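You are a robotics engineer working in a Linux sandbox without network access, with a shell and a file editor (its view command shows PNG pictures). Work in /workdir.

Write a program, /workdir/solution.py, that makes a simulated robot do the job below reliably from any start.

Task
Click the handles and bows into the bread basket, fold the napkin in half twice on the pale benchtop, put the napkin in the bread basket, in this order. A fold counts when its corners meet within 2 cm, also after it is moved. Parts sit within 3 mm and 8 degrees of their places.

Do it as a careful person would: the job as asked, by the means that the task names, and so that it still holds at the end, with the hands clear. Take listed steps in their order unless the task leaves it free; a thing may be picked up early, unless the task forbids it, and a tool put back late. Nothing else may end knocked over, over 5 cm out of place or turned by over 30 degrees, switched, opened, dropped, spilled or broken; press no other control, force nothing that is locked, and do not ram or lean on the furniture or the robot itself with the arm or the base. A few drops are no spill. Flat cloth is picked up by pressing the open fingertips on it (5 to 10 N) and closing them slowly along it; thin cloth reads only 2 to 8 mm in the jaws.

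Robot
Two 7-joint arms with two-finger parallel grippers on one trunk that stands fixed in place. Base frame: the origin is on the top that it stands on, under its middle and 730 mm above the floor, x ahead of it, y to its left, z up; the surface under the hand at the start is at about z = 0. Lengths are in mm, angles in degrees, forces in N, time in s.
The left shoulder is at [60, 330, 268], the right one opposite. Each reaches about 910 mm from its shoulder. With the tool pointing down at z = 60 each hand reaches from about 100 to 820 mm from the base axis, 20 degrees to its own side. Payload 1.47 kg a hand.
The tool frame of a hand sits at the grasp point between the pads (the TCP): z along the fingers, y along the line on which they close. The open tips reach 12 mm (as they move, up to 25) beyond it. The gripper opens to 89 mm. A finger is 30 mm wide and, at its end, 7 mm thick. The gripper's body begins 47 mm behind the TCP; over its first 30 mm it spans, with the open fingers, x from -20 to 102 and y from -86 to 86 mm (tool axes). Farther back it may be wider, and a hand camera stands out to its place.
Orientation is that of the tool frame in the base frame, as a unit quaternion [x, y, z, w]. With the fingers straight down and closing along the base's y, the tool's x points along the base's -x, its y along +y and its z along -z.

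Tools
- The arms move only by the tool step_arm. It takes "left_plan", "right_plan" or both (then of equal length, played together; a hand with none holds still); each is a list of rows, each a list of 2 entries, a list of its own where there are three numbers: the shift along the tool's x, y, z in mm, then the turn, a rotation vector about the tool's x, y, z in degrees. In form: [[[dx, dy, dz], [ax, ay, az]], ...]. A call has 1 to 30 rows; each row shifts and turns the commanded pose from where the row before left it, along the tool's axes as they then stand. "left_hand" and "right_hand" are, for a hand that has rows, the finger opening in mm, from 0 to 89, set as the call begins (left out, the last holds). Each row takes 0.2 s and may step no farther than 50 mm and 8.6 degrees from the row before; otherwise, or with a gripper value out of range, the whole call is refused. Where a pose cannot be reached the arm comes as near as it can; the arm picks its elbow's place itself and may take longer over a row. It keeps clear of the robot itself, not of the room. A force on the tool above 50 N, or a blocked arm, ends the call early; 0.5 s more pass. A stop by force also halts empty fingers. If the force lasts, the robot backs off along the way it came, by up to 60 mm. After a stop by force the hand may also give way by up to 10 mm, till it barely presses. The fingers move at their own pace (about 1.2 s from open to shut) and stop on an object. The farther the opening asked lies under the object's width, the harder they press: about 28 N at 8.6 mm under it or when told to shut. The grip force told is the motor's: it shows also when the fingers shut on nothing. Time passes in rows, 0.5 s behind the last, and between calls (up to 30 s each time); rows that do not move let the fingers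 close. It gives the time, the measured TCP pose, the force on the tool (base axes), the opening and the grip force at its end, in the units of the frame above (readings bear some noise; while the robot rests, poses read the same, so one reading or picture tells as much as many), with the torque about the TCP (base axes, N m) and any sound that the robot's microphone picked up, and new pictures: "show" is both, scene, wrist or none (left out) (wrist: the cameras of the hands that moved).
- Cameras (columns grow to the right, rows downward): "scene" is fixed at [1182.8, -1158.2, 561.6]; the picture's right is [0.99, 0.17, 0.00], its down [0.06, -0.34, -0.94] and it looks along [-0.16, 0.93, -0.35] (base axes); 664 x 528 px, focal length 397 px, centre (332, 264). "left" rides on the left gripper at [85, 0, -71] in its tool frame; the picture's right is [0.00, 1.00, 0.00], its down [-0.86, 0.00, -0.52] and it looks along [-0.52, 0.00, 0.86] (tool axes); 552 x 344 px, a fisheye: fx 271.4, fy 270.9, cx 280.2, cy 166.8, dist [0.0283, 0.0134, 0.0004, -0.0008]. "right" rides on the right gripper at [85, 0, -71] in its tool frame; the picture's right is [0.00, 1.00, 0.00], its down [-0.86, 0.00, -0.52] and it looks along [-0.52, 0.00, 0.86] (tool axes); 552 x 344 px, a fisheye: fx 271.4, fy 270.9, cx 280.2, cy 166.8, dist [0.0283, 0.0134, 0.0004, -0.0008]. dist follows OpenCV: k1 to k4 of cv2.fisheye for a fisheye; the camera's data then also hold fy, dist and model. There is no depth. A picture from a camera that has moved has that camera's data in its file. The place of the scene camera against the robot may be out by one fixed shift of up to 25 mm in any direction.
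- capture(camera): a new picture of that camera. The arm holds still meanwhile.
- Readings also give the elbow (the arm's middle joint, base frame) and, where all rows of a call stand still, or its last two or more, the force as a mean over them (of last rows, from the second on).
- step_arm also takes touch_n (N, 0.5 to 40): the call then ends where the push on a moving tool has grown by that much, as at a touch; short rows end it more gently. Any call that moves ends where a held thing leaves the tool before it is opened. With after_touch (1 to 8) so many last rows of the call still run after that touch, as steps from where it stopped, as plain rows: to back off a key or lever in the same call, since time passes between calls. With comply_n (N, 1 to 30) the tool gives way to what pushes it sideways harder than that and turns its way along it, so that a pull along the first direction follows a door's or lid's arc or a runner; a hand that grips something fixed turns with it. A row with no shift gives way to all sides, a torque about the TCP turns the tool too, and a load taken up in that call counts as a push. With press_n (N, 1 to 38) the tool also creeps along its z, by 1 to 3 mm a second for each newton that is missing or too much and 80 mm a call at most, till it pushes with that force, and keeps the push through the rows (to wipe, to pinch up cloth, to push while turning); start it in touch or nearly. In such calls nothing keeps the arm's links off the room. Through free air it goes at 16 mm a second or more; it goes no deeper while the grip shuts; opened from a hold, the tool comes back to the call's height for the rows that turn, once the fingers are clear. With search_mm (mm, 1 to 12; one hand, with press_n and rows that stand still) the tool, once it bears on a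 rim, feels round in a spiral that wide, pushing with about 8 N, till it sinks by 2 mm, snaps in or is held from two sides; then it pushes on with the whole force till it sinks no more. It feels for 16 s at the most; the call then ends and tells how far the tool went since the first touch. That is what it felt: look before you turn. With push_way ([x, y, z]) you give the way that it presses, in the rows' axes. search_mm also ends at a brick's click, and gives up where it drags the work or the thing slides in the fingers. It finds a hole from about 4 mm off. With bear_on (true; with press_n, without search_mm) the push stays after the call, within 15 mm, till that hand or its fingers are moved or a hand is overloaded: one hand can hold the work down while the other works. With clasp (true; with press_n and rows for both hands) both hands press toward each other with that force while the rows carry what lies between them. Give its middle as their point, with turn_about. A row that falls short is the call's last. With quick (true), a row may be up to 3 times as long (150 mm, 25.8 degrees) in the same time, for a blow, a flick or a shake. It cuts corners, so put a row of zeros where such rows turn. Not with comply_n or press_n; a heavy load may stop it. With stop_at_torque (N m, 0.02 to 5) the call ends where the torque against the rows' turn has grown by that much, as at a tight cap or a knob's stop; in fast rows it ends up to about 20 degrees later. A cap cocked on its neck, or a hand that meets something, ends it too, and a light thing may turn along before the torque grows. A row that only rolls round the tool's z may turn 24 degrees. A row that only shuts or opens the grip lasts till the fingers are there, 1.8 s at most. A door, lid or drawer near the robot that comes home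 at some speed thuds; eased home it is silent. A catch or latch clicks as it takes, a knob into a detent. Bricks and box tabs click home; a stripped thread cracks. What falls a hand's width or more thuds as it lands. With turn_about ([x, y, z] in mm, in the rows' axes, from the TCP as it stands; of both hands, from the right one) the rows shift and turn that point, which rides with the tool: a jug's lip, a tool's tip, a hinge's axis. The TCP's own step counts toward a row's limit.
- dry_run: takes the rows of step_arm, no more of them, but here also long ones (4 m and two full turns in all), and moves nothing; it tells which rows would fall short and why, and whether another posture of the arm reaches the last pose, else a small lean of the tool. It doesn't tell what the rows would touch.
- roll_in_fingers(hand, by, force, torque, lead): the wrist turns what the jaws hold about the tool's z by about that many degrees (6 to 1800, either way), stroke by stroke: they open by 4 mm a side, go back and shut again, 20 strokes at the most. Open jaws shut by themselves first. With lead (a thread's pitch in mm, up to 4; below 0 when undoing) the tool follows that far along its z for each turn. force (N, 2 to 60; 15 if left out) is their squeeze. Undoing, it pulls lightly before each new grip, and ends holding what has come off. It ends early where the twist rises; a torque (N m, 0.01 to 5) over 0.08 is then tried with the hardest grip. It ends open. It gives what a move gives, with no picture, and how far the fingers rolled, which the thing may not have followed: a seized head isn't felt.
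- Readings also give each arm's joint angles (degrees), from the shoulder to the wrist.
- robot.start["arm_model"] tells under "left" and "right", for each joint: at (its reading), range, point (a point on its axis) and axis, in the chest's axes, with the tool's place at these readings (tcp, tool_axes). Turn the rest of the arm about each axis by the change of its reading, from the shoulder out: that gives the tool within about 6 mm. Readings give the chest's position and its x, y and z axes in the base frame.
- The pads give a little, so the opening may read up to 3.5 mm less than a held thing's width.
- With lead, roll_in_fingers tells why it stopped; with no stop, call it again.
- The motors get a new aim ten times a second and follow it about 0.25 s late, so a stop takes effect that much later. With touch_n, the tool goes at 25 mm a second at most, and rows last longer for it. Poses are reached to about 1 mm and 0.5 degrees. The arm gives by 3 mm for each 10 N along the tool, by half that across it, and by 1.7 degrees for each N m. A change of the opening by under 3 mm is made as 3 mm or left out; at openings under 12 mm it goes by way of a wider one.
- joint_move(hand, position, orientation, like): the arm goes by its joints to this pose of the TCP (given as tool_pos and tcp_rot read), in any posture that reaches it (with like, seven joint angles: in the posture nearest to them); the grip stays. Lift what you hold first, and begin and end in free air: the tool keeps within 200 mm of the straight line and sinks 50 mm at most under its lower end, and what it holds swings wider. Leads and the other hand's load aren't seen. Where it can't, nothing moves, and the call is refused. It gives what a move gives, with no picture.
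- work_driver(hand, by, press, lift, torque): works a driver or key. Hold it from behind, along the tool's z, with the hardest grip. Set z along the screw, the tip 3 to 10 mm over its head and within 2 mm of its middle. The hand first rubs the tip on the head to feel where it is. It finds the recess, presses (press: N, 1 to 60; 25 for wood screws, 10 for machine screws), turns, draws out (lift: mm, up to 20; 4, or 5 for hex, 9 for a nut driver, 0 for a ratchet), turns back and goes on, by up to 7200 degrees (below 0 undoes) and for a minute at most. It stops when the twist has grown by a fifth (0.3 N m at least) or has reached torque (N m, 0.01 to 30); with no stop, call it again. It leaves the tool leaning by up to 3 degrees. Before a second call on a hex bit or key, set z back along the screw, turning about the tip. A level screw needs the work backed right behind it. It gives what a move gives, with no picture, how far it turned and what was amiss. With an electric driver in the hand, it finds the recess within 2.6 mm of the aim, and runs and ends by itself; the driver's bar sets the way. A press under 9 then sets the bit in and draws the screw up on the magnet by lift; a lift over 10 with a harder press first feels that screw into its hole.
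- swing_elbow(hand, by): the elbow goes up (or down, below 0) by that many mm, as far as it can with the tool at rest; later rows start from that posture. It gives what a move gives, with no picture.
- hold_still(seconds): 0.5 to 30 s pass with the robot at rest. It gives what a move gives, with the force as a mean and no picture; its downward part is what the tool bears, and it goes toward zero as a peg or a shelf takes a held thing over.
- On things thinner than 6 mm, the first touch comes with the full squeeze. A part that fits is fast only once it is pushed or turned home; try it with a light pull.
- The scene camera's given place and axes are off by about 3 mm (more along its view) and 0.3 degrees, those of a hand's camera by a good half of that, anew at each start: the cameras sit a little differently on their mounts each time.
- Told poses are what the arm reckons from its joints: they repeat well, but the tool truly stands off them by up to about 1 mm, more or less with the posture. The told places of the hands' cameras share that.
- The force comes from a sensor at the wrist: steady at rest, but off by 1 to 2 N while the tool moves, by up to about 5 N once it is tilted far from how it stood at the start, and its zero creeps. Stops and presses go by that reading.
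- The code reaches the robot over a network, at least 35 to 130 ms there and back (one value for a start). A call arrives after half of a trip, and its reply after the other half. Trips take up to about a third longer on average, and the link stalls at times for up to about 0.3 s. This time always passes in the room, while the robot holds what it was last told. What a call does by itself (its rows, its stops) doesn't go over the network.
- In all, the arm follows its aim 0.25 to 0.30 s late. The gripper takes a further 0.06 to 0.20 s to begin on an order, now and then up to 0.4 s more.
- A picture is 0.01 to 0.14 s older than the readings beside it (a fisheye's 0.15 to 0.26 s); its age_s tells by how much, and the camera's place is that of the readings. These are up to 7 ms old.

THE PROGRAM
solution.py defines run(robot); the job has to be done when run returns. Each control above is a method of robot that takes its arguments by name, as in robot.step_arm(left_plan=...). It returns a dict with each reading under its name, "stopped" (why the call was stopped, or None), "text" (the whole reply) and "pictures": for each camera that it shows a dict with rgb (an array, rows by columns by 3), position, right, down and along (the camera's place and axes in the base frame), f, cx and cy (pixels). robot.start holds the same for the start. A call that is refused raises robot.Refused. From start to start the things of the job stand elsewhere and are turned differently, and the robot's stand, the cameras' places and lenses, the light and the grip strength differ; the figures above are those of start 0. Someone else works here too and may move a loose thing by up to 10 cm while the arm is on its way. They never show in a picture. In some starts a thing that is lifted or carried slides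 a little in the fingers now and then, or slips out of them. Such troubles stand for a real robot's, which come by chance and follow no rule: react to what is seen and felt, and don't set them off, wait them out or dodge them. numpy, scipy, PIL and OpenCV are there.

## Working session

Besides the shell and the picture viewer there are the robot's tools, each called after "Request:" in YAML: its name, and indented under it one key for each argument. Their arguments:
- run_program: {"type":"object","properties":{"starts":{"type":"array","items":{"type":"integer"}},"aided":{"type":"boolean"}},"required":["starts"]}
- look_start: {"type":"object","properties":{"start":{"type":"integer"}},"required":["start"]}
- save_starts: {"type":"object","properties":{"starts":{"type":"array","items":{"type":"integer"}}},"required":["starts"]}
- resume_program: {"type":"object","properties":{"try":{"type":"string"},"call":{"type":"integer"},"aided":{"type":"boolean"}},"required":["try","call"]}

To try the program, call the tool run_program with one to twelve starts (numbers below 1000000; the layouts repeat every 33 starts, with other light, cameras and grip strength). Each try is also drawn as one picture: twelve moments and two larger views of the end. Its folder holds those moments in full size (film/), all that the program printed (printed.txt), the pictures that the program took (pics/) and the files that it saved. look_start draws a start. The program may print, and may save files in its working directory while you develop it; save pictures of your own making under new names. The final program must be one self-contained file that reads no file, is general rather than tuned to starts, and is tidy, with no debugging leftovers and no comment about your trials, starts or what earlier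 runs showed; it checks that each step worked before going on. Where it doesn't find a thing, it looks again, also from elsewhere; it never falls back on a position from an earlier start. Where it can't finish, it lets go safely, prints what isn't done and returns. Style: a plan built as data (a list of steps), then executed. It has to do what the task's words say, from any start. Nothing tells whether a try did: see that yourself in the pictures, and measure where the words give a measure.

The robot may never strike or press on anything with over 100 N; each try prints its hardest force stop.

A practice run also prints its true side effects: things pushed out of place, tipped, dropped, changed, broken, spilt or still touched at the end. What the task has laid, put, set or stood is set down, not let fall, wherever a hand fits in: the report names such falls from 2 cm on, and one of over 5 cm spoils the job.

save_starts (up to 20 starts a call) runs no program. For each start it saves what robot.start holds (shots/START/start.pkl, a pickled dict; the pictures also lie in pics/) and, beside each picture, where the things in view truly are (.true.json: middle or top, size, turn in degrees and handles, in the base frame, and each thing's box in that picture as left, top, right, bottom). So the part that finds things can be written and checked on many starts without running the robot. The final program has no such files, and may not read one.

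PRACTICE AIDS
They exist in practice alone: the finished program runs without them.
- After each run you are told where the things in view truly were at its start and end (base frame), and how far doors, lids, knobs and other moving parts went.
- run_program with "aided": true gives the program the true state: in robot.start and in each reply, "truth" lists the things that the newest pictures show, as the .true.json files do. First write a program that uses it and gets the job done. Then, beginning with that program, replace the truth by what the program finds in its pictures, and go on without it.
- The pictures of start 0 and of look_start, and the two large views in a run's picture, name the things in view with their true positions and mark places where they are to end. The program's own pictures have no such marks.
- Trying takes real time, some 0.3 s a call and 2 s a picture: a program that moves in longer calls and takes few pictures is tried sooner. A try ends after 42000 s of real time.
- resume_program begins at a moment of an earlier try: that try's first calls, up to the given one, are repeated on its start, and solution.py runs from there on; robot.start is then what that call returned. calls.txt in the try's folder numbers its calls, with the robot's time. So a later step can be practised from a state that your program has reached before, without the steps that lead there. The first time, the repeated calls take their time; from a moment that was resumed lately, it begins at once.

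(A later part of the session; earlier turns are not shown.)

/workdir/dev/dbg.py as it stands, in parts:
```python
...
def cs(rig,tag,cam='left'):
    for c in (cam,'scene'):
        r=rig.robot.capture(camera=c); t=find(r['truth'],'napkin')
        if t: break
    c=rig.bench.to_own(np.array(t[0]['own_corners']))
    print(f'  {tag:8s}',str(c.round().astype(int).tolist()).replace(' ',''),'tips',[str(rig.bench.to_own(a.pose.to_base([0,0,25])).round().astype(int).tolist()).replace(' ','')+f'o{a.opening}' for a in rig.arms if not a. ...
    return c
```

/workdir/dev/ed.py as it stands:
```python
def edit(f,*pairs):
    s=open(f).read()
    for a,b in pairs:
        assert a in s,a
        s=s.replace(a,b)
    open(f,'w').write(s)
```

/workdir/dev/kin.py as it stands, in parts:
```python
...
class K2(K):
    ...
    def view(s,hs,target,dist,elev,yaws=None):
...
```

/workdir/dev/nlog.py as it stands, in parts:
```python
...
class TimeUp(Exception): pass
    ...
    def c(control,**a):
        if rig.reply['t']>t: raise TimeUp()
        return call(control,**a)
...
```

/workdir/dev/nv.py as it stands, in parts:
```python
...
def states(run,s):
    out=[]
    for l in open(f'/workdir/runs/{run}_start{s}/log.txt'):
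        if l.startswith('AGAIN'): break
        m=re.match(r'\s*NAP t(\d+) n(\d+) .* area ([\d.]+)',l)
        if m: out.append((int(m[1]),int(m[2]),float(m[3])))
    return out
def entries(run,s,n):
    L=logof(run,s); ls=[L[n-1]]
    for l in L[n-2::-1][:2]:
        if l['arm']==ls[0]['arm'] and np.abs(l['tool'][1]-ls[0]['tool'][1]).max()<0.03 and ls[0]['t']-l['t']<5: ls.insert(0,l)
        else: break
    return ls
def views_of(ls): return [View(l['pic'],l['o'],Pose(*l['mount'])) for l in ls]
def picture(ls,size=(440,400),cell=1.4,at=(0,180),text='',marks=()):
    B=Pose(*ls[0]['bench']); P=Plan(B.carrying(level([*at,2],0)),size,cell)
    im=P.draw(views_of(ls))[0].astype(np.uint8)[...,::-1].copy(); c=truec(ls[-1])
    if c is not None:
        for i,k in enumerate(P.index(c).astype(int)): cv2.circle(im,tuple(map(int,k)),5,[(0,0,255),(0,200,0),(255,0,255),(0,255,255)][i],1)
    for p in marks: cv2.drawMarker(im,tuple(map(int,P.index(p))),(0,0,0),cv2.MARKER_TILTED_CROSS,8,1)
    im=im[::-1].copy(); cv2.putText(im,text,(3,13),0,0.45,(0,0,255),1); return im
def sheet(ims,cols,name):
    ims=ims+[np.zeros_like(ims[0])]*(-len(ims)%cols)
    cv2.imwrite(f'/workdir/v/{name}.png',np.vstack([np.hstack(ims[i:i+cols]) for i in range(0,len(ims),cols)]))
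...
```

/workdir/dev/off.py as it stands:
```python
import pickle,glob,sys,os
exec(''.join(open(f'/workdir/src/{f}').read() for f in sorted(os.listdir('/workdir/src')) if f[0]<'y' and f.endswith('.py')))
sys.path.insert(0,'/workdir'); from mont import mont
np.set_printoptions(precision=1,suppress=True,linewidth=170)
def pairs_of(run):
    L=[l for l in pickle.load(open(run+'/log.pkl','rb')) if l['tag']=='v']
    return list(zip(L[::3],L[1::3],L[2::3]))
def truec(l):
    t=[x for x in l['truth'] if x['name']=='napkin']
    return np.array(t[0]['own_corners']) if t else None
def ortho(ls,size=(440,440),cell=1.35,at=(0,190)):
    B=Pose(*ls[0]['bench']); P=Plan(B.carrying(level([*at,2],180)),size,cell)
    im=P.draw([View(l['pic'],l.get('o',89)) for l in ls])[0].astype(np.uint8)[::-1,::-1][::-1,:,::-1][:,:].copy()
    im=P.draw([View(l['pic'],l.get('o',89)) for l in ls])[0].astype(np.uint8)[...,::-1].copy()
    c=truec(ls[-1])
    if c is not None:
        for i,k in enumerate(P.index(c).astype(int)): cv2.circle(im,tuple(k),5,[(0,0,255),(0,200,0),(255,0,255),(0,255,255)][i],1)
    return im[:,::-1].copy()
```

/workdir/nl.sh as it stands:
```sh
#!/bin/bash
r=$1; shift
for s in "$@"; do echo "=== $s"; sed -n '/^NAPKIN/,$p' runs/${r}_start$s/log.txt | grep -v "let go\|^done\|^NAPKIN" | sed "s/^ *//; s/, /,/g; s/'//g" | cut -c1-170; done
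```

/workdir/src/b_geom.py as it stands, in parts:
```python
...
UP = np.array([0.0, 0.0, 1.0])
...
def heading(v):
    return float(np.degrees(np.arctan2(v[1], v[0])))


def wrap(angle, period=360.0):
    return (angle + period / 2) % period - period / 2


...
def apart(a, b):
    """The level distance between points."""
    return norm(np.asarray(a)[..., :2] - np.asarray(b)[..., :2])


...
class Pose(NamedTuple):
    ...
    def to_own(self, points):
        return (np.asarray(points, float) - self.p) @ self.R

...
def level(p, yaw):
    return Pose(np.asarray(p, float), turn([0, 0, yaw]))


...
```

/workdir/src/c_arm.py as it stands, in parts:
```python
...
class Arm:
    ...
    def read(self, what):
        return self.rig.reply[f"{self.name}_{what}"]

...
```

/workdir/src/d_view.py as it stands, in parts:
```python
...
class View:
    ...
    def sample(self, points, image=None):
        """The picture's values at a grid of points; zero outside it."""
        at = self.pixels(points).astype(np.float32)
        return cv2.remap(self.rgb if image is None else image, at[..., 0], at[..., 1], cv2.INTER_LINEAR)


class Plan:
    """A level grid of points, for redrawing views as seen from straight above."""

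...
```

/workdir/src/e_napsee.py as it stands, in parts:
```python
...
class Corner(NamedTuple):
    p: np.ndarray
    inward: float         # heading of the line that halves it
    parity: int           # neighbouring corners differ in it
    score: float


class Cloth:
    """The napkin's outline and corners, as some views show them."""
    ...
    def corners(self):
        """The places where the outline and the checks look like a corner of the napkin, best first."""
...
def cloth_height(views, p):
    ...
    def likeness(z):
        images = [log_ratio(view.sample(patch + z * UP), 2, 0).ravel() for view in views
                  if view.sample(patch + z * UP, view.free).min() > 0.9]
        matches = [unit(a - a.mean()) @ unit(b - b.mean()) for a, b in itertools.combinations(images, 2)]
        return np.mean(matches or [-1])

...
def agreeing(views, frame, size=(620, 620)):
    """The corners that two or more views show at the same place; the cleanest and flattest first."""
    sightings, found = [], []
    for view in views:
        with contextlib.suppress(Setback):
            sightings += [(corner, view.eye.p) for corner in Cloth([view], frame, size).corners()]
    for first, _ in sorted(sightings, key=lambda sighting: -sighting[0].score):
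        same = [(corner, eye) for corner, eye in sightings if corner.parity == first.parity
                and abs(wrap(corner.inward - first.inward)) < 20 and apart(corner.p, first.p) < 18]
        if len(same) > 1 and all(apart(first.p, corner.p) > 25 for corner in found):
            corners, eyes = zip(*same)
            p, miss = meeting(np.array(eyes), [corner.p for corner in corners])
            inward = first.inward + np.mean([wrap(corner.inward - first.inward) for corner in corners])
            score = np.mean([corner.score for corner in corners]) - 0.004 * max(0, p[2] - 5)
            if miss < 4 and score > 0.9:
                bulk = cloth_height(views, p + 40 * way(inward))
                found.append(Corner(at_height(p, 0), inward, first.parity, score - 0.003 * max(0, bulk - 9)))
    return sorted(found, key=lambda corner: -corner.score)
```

View /workdir/v/sq.png

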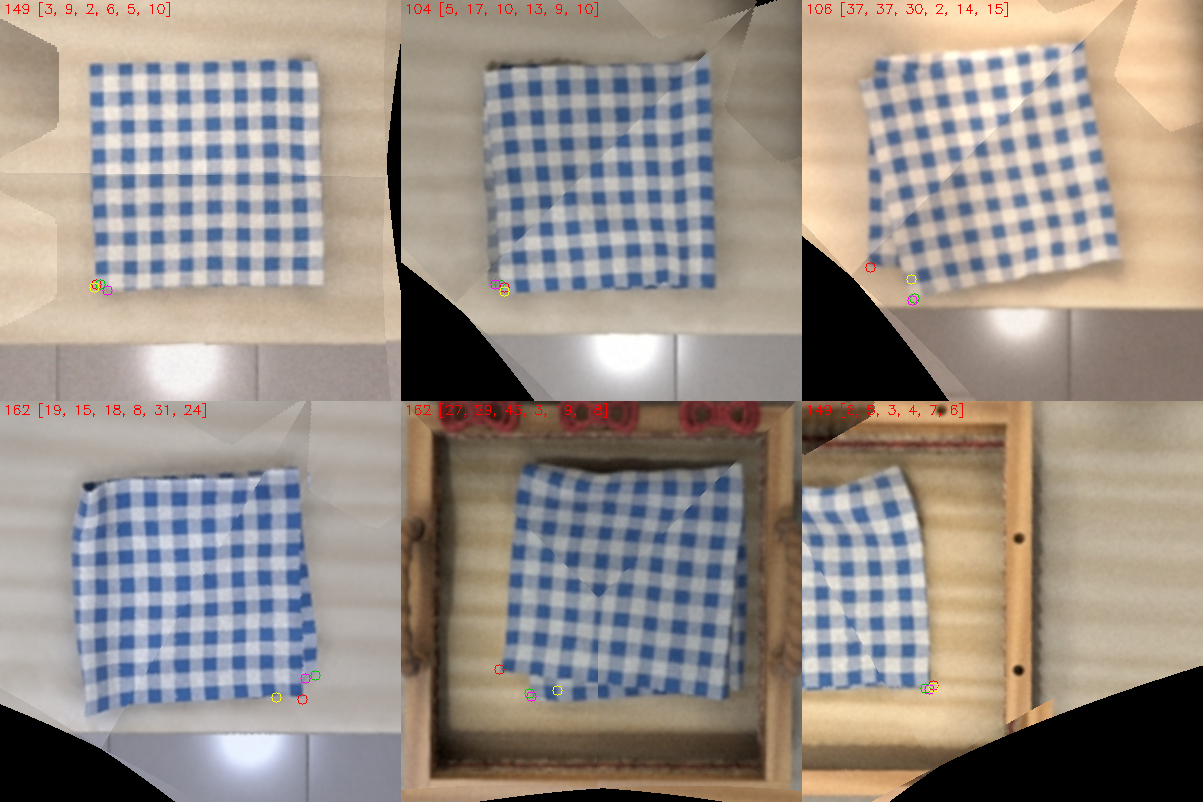

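View /workdir/v/st118_136.png

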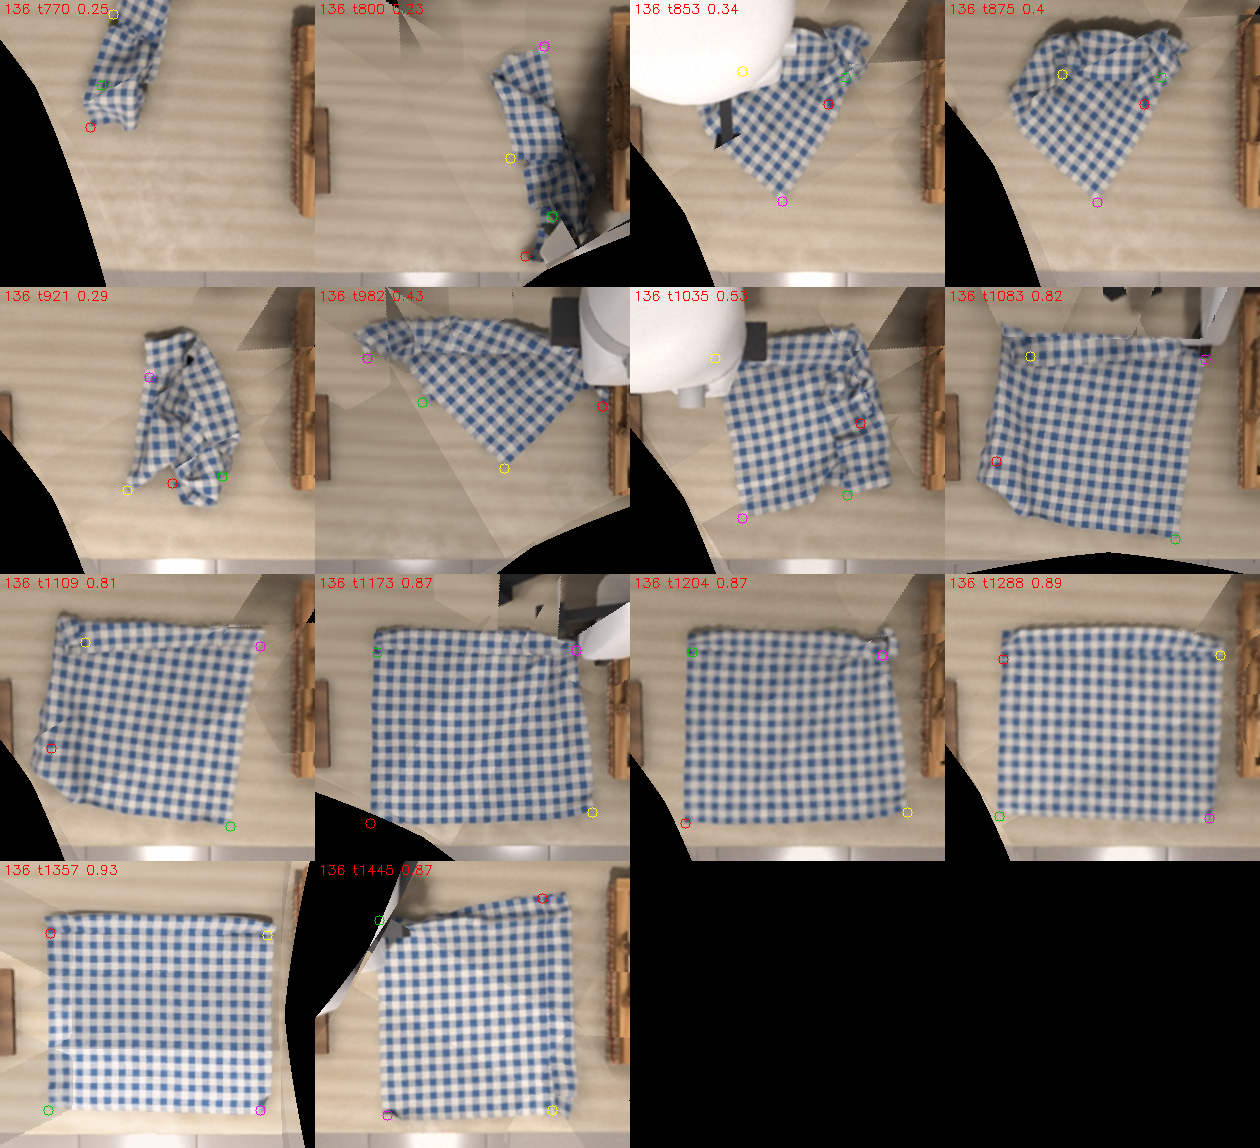

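```bash
cd /workdir && ./nl.sh 118 136 | grep -v "^pair\|^sw" | cut -c1-140
```

```text
=== 136
NAP t770 n94 [[-93,203,1],[-78,262,1],[79,442,1],[-61,361,7]] d[61,294,161,239,101,162] area 0.25 rect [98,286]
seen [(c2:2,0.99),(c2:114,0.93),(c0:2,0.89),(c0:58,0.82)] []
pinch 32 [(l,c0:50,[-47,221],2.8)]
== draw_out
NAP t800 n97 [[74,22,16],[113,78,1],[101,316,1],[54,160,1]] d[70,296,140,238,101,163] area 0.23 rect [95,268]
seen [(c2:1,0.99),(c2:94,0.94),(c3:4,0.92)] []
pinch 32 [(r,c3:28,[71,182],2.8)]
hung span 148 [2.3,2.8] t834
== hang_on
NAP t853 n102 [[58,235,3],[82,273,3],[-7,99,2],[-62,281,9]] d[45,151,129,195,144,190] area 0.34 rect [172,251]
seen [(c2:2,0.99)] []
== put_down
NAP t875 n105 [[59,235,2],[83,273,3],[-7,98,2],[-56,277,8]] d[45,152,123,197,139,186] area 0.40 rect [189,247]
seen [(c2:2,0.98),(c3:90,0.95)] []
pinch 32 [(l,c2:67,[-22,163],2.1)]
hanging t902 n106 [[29,114,1],[87,43,107],[6,9,320],[-13,-8,112]] d[140,337,170,230,112,210]
landed t909 n107 [[22,106,1],[92,116,5],[0,254,2],[-41,100,1]] d[71,150,63,166,134,159]
== dangle
NAP t921 n110 [[22,106,1],[92,116,4],[-11,255,2],[-41,97,1]] d[71,153,64,173,134,161] area 0.29 rect [142,235]
seen [(c0:39,0.86),(c1:45,0.85)] []
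pinch 32 [(l,c0:36,[54,91],2.1)]
pinch 32 [(r,c2:40,[26,271],6.0)]
hung span 304 [2.1,2.3] t971
== hang_by_pair
NAP t982 n113 [[183,215,9],[-69,220,5],[-146,282,19],[45,127,2]] d[252,336,164,100,147,247] area 0.43 rect [294,205]
seen [(c3:1,0.98),(c1:2,0.93)] []
pinch 32 [(r,c3:29,[40,156],2.1)]
hung span 188 [2.1,2.1] t1016
== hang_on
NAP t1035 n118 [[103,190,16],[84,90,1],[-63,57,1],[-100,282,5]] d[103,213,223,151,266,228] area 0.53 rect [221,240]
seen [(c2:2,0.98),(c1:62,0.95),(c1:4,0.93)] []
pinch 32 [(l,c2:28,[-43,77],2.3)]
hung span 258 [2.3,2.1] t1069
== hang_on
NAP t1083 n121 [[-148,137,1],[103,28,1],[145,280,16],[-101,285,11]] d[274,326,156,256,328,246] area 0.82 rect [290,282]
seen [(c1:3,0.98),(c0:42,0.86)] []
== put_down
NAP t1109 n127 [[-148,137,1],[103,28,1],[145,280,1],[-100,286,12]] d[274,326,157,255,328,245] area 0.81 rect [290,279]
seen [(c1:0,0.98),(c2:18,0.93)] []
pinch 32 [(l,c2:30,[118,292],2.3)]
pinch 32 [(r,c1:30,[80,47],2.1)]
hung span 275 [1.6,2.1] t1160
== hang_by_pair
NAP t1173 n130 [[-143,32,3],[-133,272,2],[146,274,25],[168,48,15]] d[240,378,312,280,375,227] area 0.87 rect [311,276]
seen [(c3:3,0.95),(c1:27,0.92)] []
== put_down
NAP t1204 n139 [[-143,32,3],[-133,272,2],[133,268,27],[168,48,15]] d[240,364,312,267,375,223] area 0.87 rect [311,273]
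seen [(c0:1,0.97),(c3:2,0.94),(c1:30,0.94)] [311]
pinch 32 [(l,c3:31,[147,70],2.1)]
pinch 32 [(r,c0:28,[-129,57],2.1)]
hung span 282 [2.1,2.1] t1253
== hang_by_hem
NAP t1288 n148 [[-138,262,6],[-144,42,1],[150,39,15],[165,268,2]] d[220,364,303,294,383,230] area 0.89 rect [312,270]
seen [(c1:5,0.97),(c3:27,0.95),(c2:7,0.95),(c0:43,0.95)] [314]
pinch 32 [(l,c3:11,[155,271],9.7)]
pinch 32 [(r,c0:21,[-126,280],2.3)]
hung span 297 [9.7,2.3] t1336
== hang_by_hem
setback (spread the napkin): the napkin would not open out
== put_down
NAP t1357 n151 [[-150,280,5],[-152,32,1],[144,33,15],[155,277,5]] d[248,384,305,296,393,244] area 0.93 rect [316,278]
seen [(c1:1,0.97),(c2:8,0.95),(c0:20,0.93)] []
pinch 32 [(r,c1:30,[-128,50],2.3)]
pinch 32 [(l,c0:25,[-126,286],0.0)]
pinch 40 [(l,c0:25,[-126,286],3.2)]
hung span 237 [2.8,2.3] t1433
== hang_by_pair
NAP t1445 n154 [[99,329,4],[-130,298,17],[-119,26,15],[113,32,8]] d[231,373,297,272,360,232] area 0.87 rect [280,307]
seen [(c0:35,0.94),(c2:7,0.94)] []
== put_down
EXC TimeoutError(limit) [(run,2468),(execute,2183),(spread,1973),(g,2412),(look,1738),(look,533),(reach,402),(glide,398),(glide_all,395),(pl
cpu 122
```

```bash
cd /workdir && ./nl.sh 118 131 | grep -v "^pair" | cut -c1-140 | head -24;  ./nl.sh 118 162 | grep -v "^pair" | cut -c1-140 | head -18; cat > /tmp/s3.py <<'E'
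exec(open('/workdir/dev/nv.py').read())
ims=[]
for s in (131,162):
    for t,n,a in states(118,s)[:4]:
        ims.append(picture(entries(118,s,n),size=(440,520),at=(0,250),text=f'{s} t{t} {a}'))
sheet(ims,4,'a')
E
python3 /tmp/s3.py; cat dev/mockspread.py
```

```text
=== 131
NAP t764 n96 [[-111,175,1],[-84,244,1],[84,418,1],[-65,321,8]] d[74,312,153,242,80,178] area 0.27 rect [97,298]
seen [(c2:1,0.98),(c0:3,0.89)] []
pinch 32 [(l,c1:40,[-68,208],0.8)]
pinch 40 [(l,c1:40,[-68,208],1.9)]
== draw_out
NAP t811 n99 [[108,18,5],[85,52,1],[66,303,2],[52,118,2]] d[41,288,115,252,74,186] area 0.24 rect [92,280]
seen [(c2:2,0.98)] []
== put_down
NAP t827 n102 [[115,-17,-9],[85,52,1],[66,303,2],[52,118,2]] d[76,324,149,252,74,186] area 0.30 rect [97,331]
seen [(c2:1,0.98),(c2:91,0.92)] []
pinch 32 [(l,c2:69,[25,248],4.1)]
== draw_out
setback (spread the napkin): the napkin is nowhere to be seen
== put_down
setback (spread the napkin): the napkin is nowhere to be seen
== put_down
sw the right arm finds no way to [221. 321. 326.] [67.0,24.0,1.0,70.0,-16.0,78.0,54.0]
setback (spread the napkin): the napkin is nowhere to be seen
== put_down
setback (spread the napkin): the napkin is nowhere to be seen
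== put_down
setback (spread the napkin): the napkin is nowhere to be seen
== put_down
=== 162
NAP t783 n96 [[6,245,1],[17,316,1],[147,515,1],[-5,383,1]] d[72,305,138,238,71,201] area 0.28 rect [106,296]
seen [(c2:3,0.99),(c3:3,0.87),(c0:63,0.86)] []
pinch 32 [(l,c0:53,[58,254],2.3)]
== draw_out
NAP t822 n99 [[82,24,13],[78,111,1],[152,358,1],[42,181,1]] d[88,341,162,258,79,208] area 0.24 rect [108,266]
seen [(c2:4,0.98),(c3:4,0.96)] []
pinch 32 [(r,c3:27,[65,195],2.1)]
hung span 247 [2.3,2.3] t862
== hang_on
NAP t874 n102 [[125,259,5],[184,127,3],[-107,48,1],[-120,279,5]] d[145,314,246,302,340,231] area 0.77 rect [319,261]
seen [(c2:1,0.98),(c1:4,0.98)] [304]
== put_down
NAP t909 n108 [[125,259,5],[184,127,3],[-107,48,1],[-125,280,4]] d[145,314,251,302,345,233] area 0.83 rect [312,275]
seen [(c2:2,0.98),(c1:2,0.98),(c3:45,0.91)] [302]
pinch 32 [(r,c2:31,[-96,78],2.1)]
== draw_out
NAP t940 n111 [[100,220,5],[161,90,3],[-141,41,13],[-151,240,6]] d[144,300,252,306,346,199] area 0.79 rect [316,257]
import sys,time
exec(open('/workdir/dev/mock.py').read()); exec(open('/workdir/dev/nv.py').read().split('\n',1)[1])
def I(v): return str(np.round(v).astype(int).tolist()).replace(' ','')
def one(run,s,k=0,folded=False,hangs=0):
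    m,rig,scene=mock(s%33); N=NapkinWork(scene); N.folded,N.hangs=folded,hangs
    ls=entries(run,s,states(run,s)[k][1]); rig.bench=scene.area=Pose(*ls[0]['bench']); rig.truth=ls[-1]['truth']; c=tc(rig)
    vs=views_of(ls); N.cloth=Cloth(vs,level(c.mean(0)*[1,1,0],scene.yaw)); cs=agreeing(vs,N.cloth.plan.frame); hems=list(straight_hems(N.cloth,cs))
    out=[]; g=N.pinch
    N.pinch=lambda arm,pose,w:(out.append(arm.name[0]+' '+which(rig,pose.p)),g(arm,pose,w))
    t=time.process_time()
    for move,*a in N.next_moves(cs,hems,False):
        try: move(*a); out.append(move.__name__); break
        except OutOfReach: out.append('no '+move.__name__)
        except Setback as e: out.append(str(e)); break
    print(s,k,'cover %.2f'%N.cloth.cover,[(which(rig,c.p),int(c.parity),round(float(c.score),2)) for c in cs],len(hems),out,'cpu %.1f'%(time.process_time()-t))
if __name__=='__main__':
    for s in (99,101,103,104,106,113,117,118,119,129,142,149): one(116,s)
```

View /workdir/v/a.png

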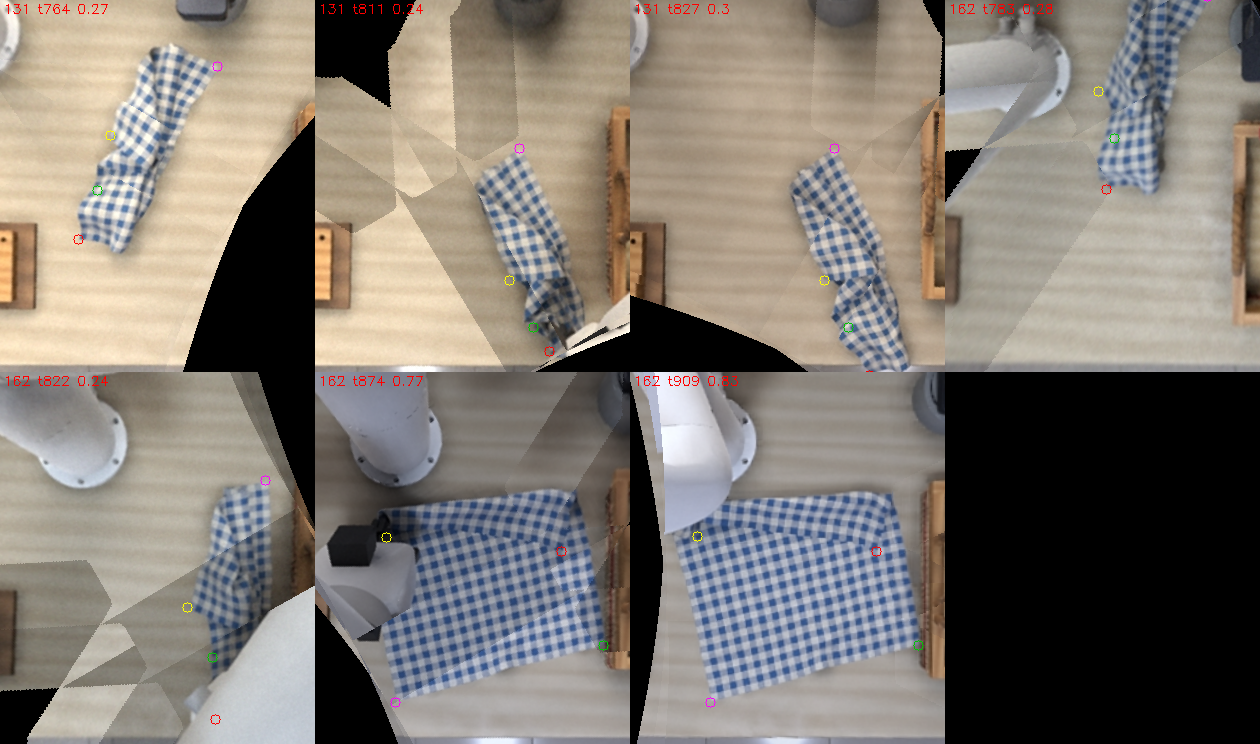

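```bash
cd /workdir && cat > /tmp/s4.py <<'E'
exec(open('/workdir/dev/nv.py').read())
for s,n in[(121,89),(146,150),(146,104),(136,130),(121,92),(146,95),(136,148),(136,151),(131,99),(131,96)]:
    ls=entries(118,s,n); vs=views_of(ls); c=truec(ls[-1]); B=Pose(*ls[0]['bench']); fr=level(c.mean(0)*[1,1,0],heading(B.R[:,0]))
    print(s,n,B.to_own(c).round().astype(int).tolist())
    for v in vs:
        sh=[float(v.sample(Plan(level(p,0),(40,40),10).points,v.free).mean().round(1)) for p in c]
        try: cs=Cloth([v],fr).corners()
        except Setback: cs=[]
        print('   ',sh,[(f'c{apart(c,k.p).argmin()}:{apart(c,k.p).min():.0f}',round(float(k.score),2)) for k in cs[:5]])
E
python3 /tmp/s4.py | sed "s/'//g; s/, /,/g"
```

```text
121 89 [[167,38,8],[135,273,22],[-160,292,14],[-143,28,1]]
    [0.4000000059604645,1.0,0.800000011920929,1.0] [(c3:5,0.97),(c1:36,0.95),(c2:6,0.91),(c3:120,0.81),(c3:78,0.8)]
    [0.4000000059604645,1.0,0.0,1.0] [(c3:4,0.98),(c1:37,0.95),(c2:47,0.9),(c2:89,0.87),(c0:15,0.81)]
    [0.30000001192092896,1.0,1.0,1.0] [(c3:3,0.98),(c2:16,0.97),(c1:40,0.96),(c3:101,0.8),(c1:77,0.79)]
146 150 [[142,26,1],[-161,35,1],[-156,300,9],[153,284,3]]
    [0.6000000238418579,0.6000000238418579,1.0,1.0] [(c2:22,0.97),(c1:2,0.96),(c3:24,0.96),(c0:13,0.88),(c2:84,0.81)]
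    [1.0,0.800000011920929,0.800000011920929,1.0] [(c2:22,0.97),(c1:1,0.96),(c3:27,0.95),(c0:3,0.95),(c0:89,0.83)]
    [1.0,1.0,0.699999988079071,0.0] [(c2:21,0.96),(c1:2,0.95),(c0:3,0.94),(c3:40,0.93),(c3:75,0.82)]
146 104 [[125,211,5],[165,75,9],[-136,36,17],[-173,243,1]]
    [1.0,0.20000000298023224,1.0,1.0] [(c0:82,0.97),(c2:22,0.92),(c3:51,0.91),(c2:91,0.87),(c1:28,0.83)]
    [1.0,0.4000000059604645,1.0,0.6000000238418579] [(c0:83,0.95),(c3:35,0.92),(c2:57,0.88),(c1:29,0.86),(c2:39,0.84)]
    [0.4000000059604645,1.0,1.0,0.6000000238418579] [(c1:6,0.98),(c0:81,0.88),(c2:9,0.88),(c3:31,0.86),(c0:55,0.83)]
136 130 [[-143,32,3],[-133,272,2],[146,274,25],[168,48,15]]
    [0.20000000298023224,1.0,0.0,1.0] [(c3:4,0.98),(c1:32,0.97),(c2:39,0.92),(c0:25,0.85),(c1:55,0.81)]
    [0.0,1.0,0.8999999761581421,1.0] [(c3:6,0.98),(c1:32,0.95),(c2:26,0.87),(c2:123,0.85),(c0:42,0.8)]
    [0.0,1.0,1.0,1.0] [(c3:9,0.97),(c1:32,0.94),(c2:73,0.92),(c2:19,0.9),(c0:39,0.81)]
121 92 [[126,266,22],[187,68,4],[-117,44,1],[-140,278,3]]
    [1.0,0.0,1.0,0.800000011920929] [(c2:5,0.96),(c0:31,0.94),(c3:8,0.87),(c1:104,0.85),(c1:54,0.85)]
    [1.0,0.0,1.0,0.0] [(c2:4,0.96),(c0:79,0.88),(c0:58,0.88),(c3:43,0.87),(c1:74,0.83)]
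    [1.0,0.0,1.0,1.0] [(c2:5,0.97),(c3:29,0.97),(c0:79,0.9),(c0:69,0.89),(c0:61,0.83)]
146 95 [[155,245,5],[185,108,18],[-97,45,2],[-134,283,7]]
    [1.0,0.0,1.0,1.0] [(c2:2,0.99),(c0:83,0.96),(c3:59,0.87),(c1:67,0.87),(c3:25,0.86)]
    [0.8999999761581421,0.4000000059604645,1.0,1.0] [(c2:2,0.98),(c0:81,0.95),(c3:26,0.89),(c1:25,0.88),(c3:80,0.86)]
    [0.10000000149011612,1.0,1.0,1.0] [(c2:2,0.98),(c1:8,0.97),(c3:101,0.87),(c3:22,0.87),(c0:56,0.84)]
136 148 [[-138,262,6],[-144,42,1],[150,39,15],[165,268,2]]
    [1.0,0.699999988079071,1.0,1.0] [(c1:4,0.97),(c2:7,0.95),(c3:27,0.95),(c0:43,0.94),(c0:127,0.81)]
    [1.0,0.6000000238418579,1.0,0.0] [(c1:4,0.97),(c0:44,0.95),(c2:8,0.94),(c3:54,0.94),(c3:66,0.86)]
    [1.0,0.800000011920929,1.0,1.0] [(c1:3,0.97),(c3:27,0.96),(c0:43,0.95),(c2:8,0.95),(c0:92,0.81)]
136 151 [[-150,280,5],[-152,32,1],[144,33,15],[155,277,5]]
    [0.0,1.0,1.0,0.800000011920929] [(c3:20,0.97),(c1:1,0.97),(c0:44,0.95),(c2:14,0.94),(c0:70,0.84)]
    [1.0,1.0,1.0,0.8999999761581421] [(c3:24,0.98),(c1:1,0.96),(c0:26,0.96),(c2:8,0.95),(c1:75,0.83)]
    [1.0,0.20000000298023224,1.0,1.0] [(c3:28,0.98),(c0:28,0.97),(c2:9,0.94),(c1:36,0.94),(c3:25,0.84)]
131 99 [[108,18,5],[85,52,1],[66,303,2],[52,118,2]]
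    [0.800000011920929,1.0,0.8999999761581421,1.0] [(c2:0,0.98),(c2:85,0.93),(c1:22,0.91),(c0:69,0.9),(c3:6,0.87)]
    [0.800000011920929,1.0,1.0,1.0] [(c2:2,0.98),(c0:79,0.94),(c0:2,0.93),(c2:89,0.91),(c1:24,0.9)]
    [0.800000011920929,1.0,1.0,1.0] [(c2:2,0.98),(c1:21,0.94),(c0:77,0.9),(c2:82,0.89),(c3:7,0.89)]
131 96 [[-111,175,1],[-84,244,1],[84,418,1],[-65,321,8]]
    [1.0,1.0,1.0,1.0] [(c2:2,0.98),(c1:38,0.92),(c0:4,0.92),(c0:32,0.91),(c0:54,0.91)]
    [1.0,1.0,1.0,1.0] [(c2:2,0.98),(c0:4,0.96),(c1:38,0.92),(c0:61,0.91),(c2:59,0.89)]
    [1.0,1.0,1.0,1.0] [(c2:2,0.98),(c0:2,0.97),(c0:64,0.93),(c2:104,0.92),(c2:57,0.9)]
```

```bash
cd /workdir && python3 - <<'E'
exec(open('/workdir/dev/ed.py').read())
edit('/workdir/src/e_napsee.py',
('''    score: float

''','''    score: float
    height: float = 0

'''),
('''                and abs(wrap(corner.inward - first.inward)) < 20 and apart(corner.p, first.p) < 18]''',
 '''                and corner.score > first.score - 0.05 and abs(wrap(corner.inward - first.inward)) < 20 and apart(corner.p, first.p) < 18]'''),
('score - 0.003 * max(0, bulk - 9)))','score - 0.003 * max(0, bulk - 9), p[2]))'))
edit('/workdir/src/d_view.py',
('''        return cv2.remap(self.rgb if image is None else image, at[..., 0], at[..., 1], cv2.INTER_LINEAR)
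''','''        return cv2.remap(self.rgb if image is None else image, at[..., 0], at[..., 1], cv2.INTER_LINEAR)

    def shows(self, points):
        return self.sample(points, self.free).min() > 0.9
'''))
edit('/workdir/src/e_napsee.py',
('''for view in views
                  if view.sample(patch + z * UP, view.free).min() > 0.9]''','''for view in views if view.shows(patch + z * UP)]'''))
E
cat > /tmp/s5.py <<'E'
exec(open('/workdir/dev/nv.py').read())
for s,n in eval(sys.argv[1]):
    ls=entries(118,s,n); vs=views_of(ls); c=truec(ls[-1]); B=Pose(*ls[0]['bench']); fr=level(c.mean(0)*[1,1,0],heading(B.R[:,0]))
    cs=[k for k in agreeing(vs,fr) if B.to_own(k.p)[1]<150]
    print(s,n,[(f'c{(i:=apart(c,k.p).argmin())}:{apart(c,k.p).min():.0f} s{k.score:.2f} h{k.height:.0f}/{c[i,2]:.0f}') for k in cs], len(cs)==2 and round(apart(cs[0].p,cs[1].p)))
E
(python3 /tmp/s5.py "[(136,148),(136,151),(136,139),(121,80),(146,101),(121,101)]" & python3 /tmp/s5.py "[(146,150),(146,113),(162,120),(146,110),(146,147),(162,108)]"; wait)
```

```text
146 150 ['c1:2 s0.96 h2/1', 'c0:3 s0.94 h2/1'] 305
146 113 ['c0:3 s0.98 h2/1', 'c3:3 s0.97 h6/1'] 310
162 120 ['c0:1 s0.98 h2/1', 'c3:2 s0.98 h2/1'] 311
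146 110 ['c1:4 s0.98 h5/7', 'c2:8 s0.96 h-20/1'] 311
146 147 ['c3:2 s0.97 h2/1', 'c2:4 s0.97 h0/4'] 314
162 108 ['c2:1 s0.98 h2/1', 'c1:2 s0.98 h2/3'] 303
136 148 ['c1:3 s0.97 h5/1', 'c2:7 s0.95 h4/15'] 299
136 151 ['c1:4 s0.95 h8/1', 'c2:11 s0.95 h-4/15'] 302
136 139 ['c0:2 s0.97 h2/3', 'c3:2 s0.94 h14/15'] 311
121 80 ['c2:4 s0.98 h-4/2', 'c1:4 s0.93 h14/17'] 310
146 101 ['c2:0 s0.97 h-3/2', 'c1:2 s0.93 h15/18'] 288
121 101 ['c2:4 s0.97 h-3/1', 'c1:4 s0.96 h-0/3'] 309
```

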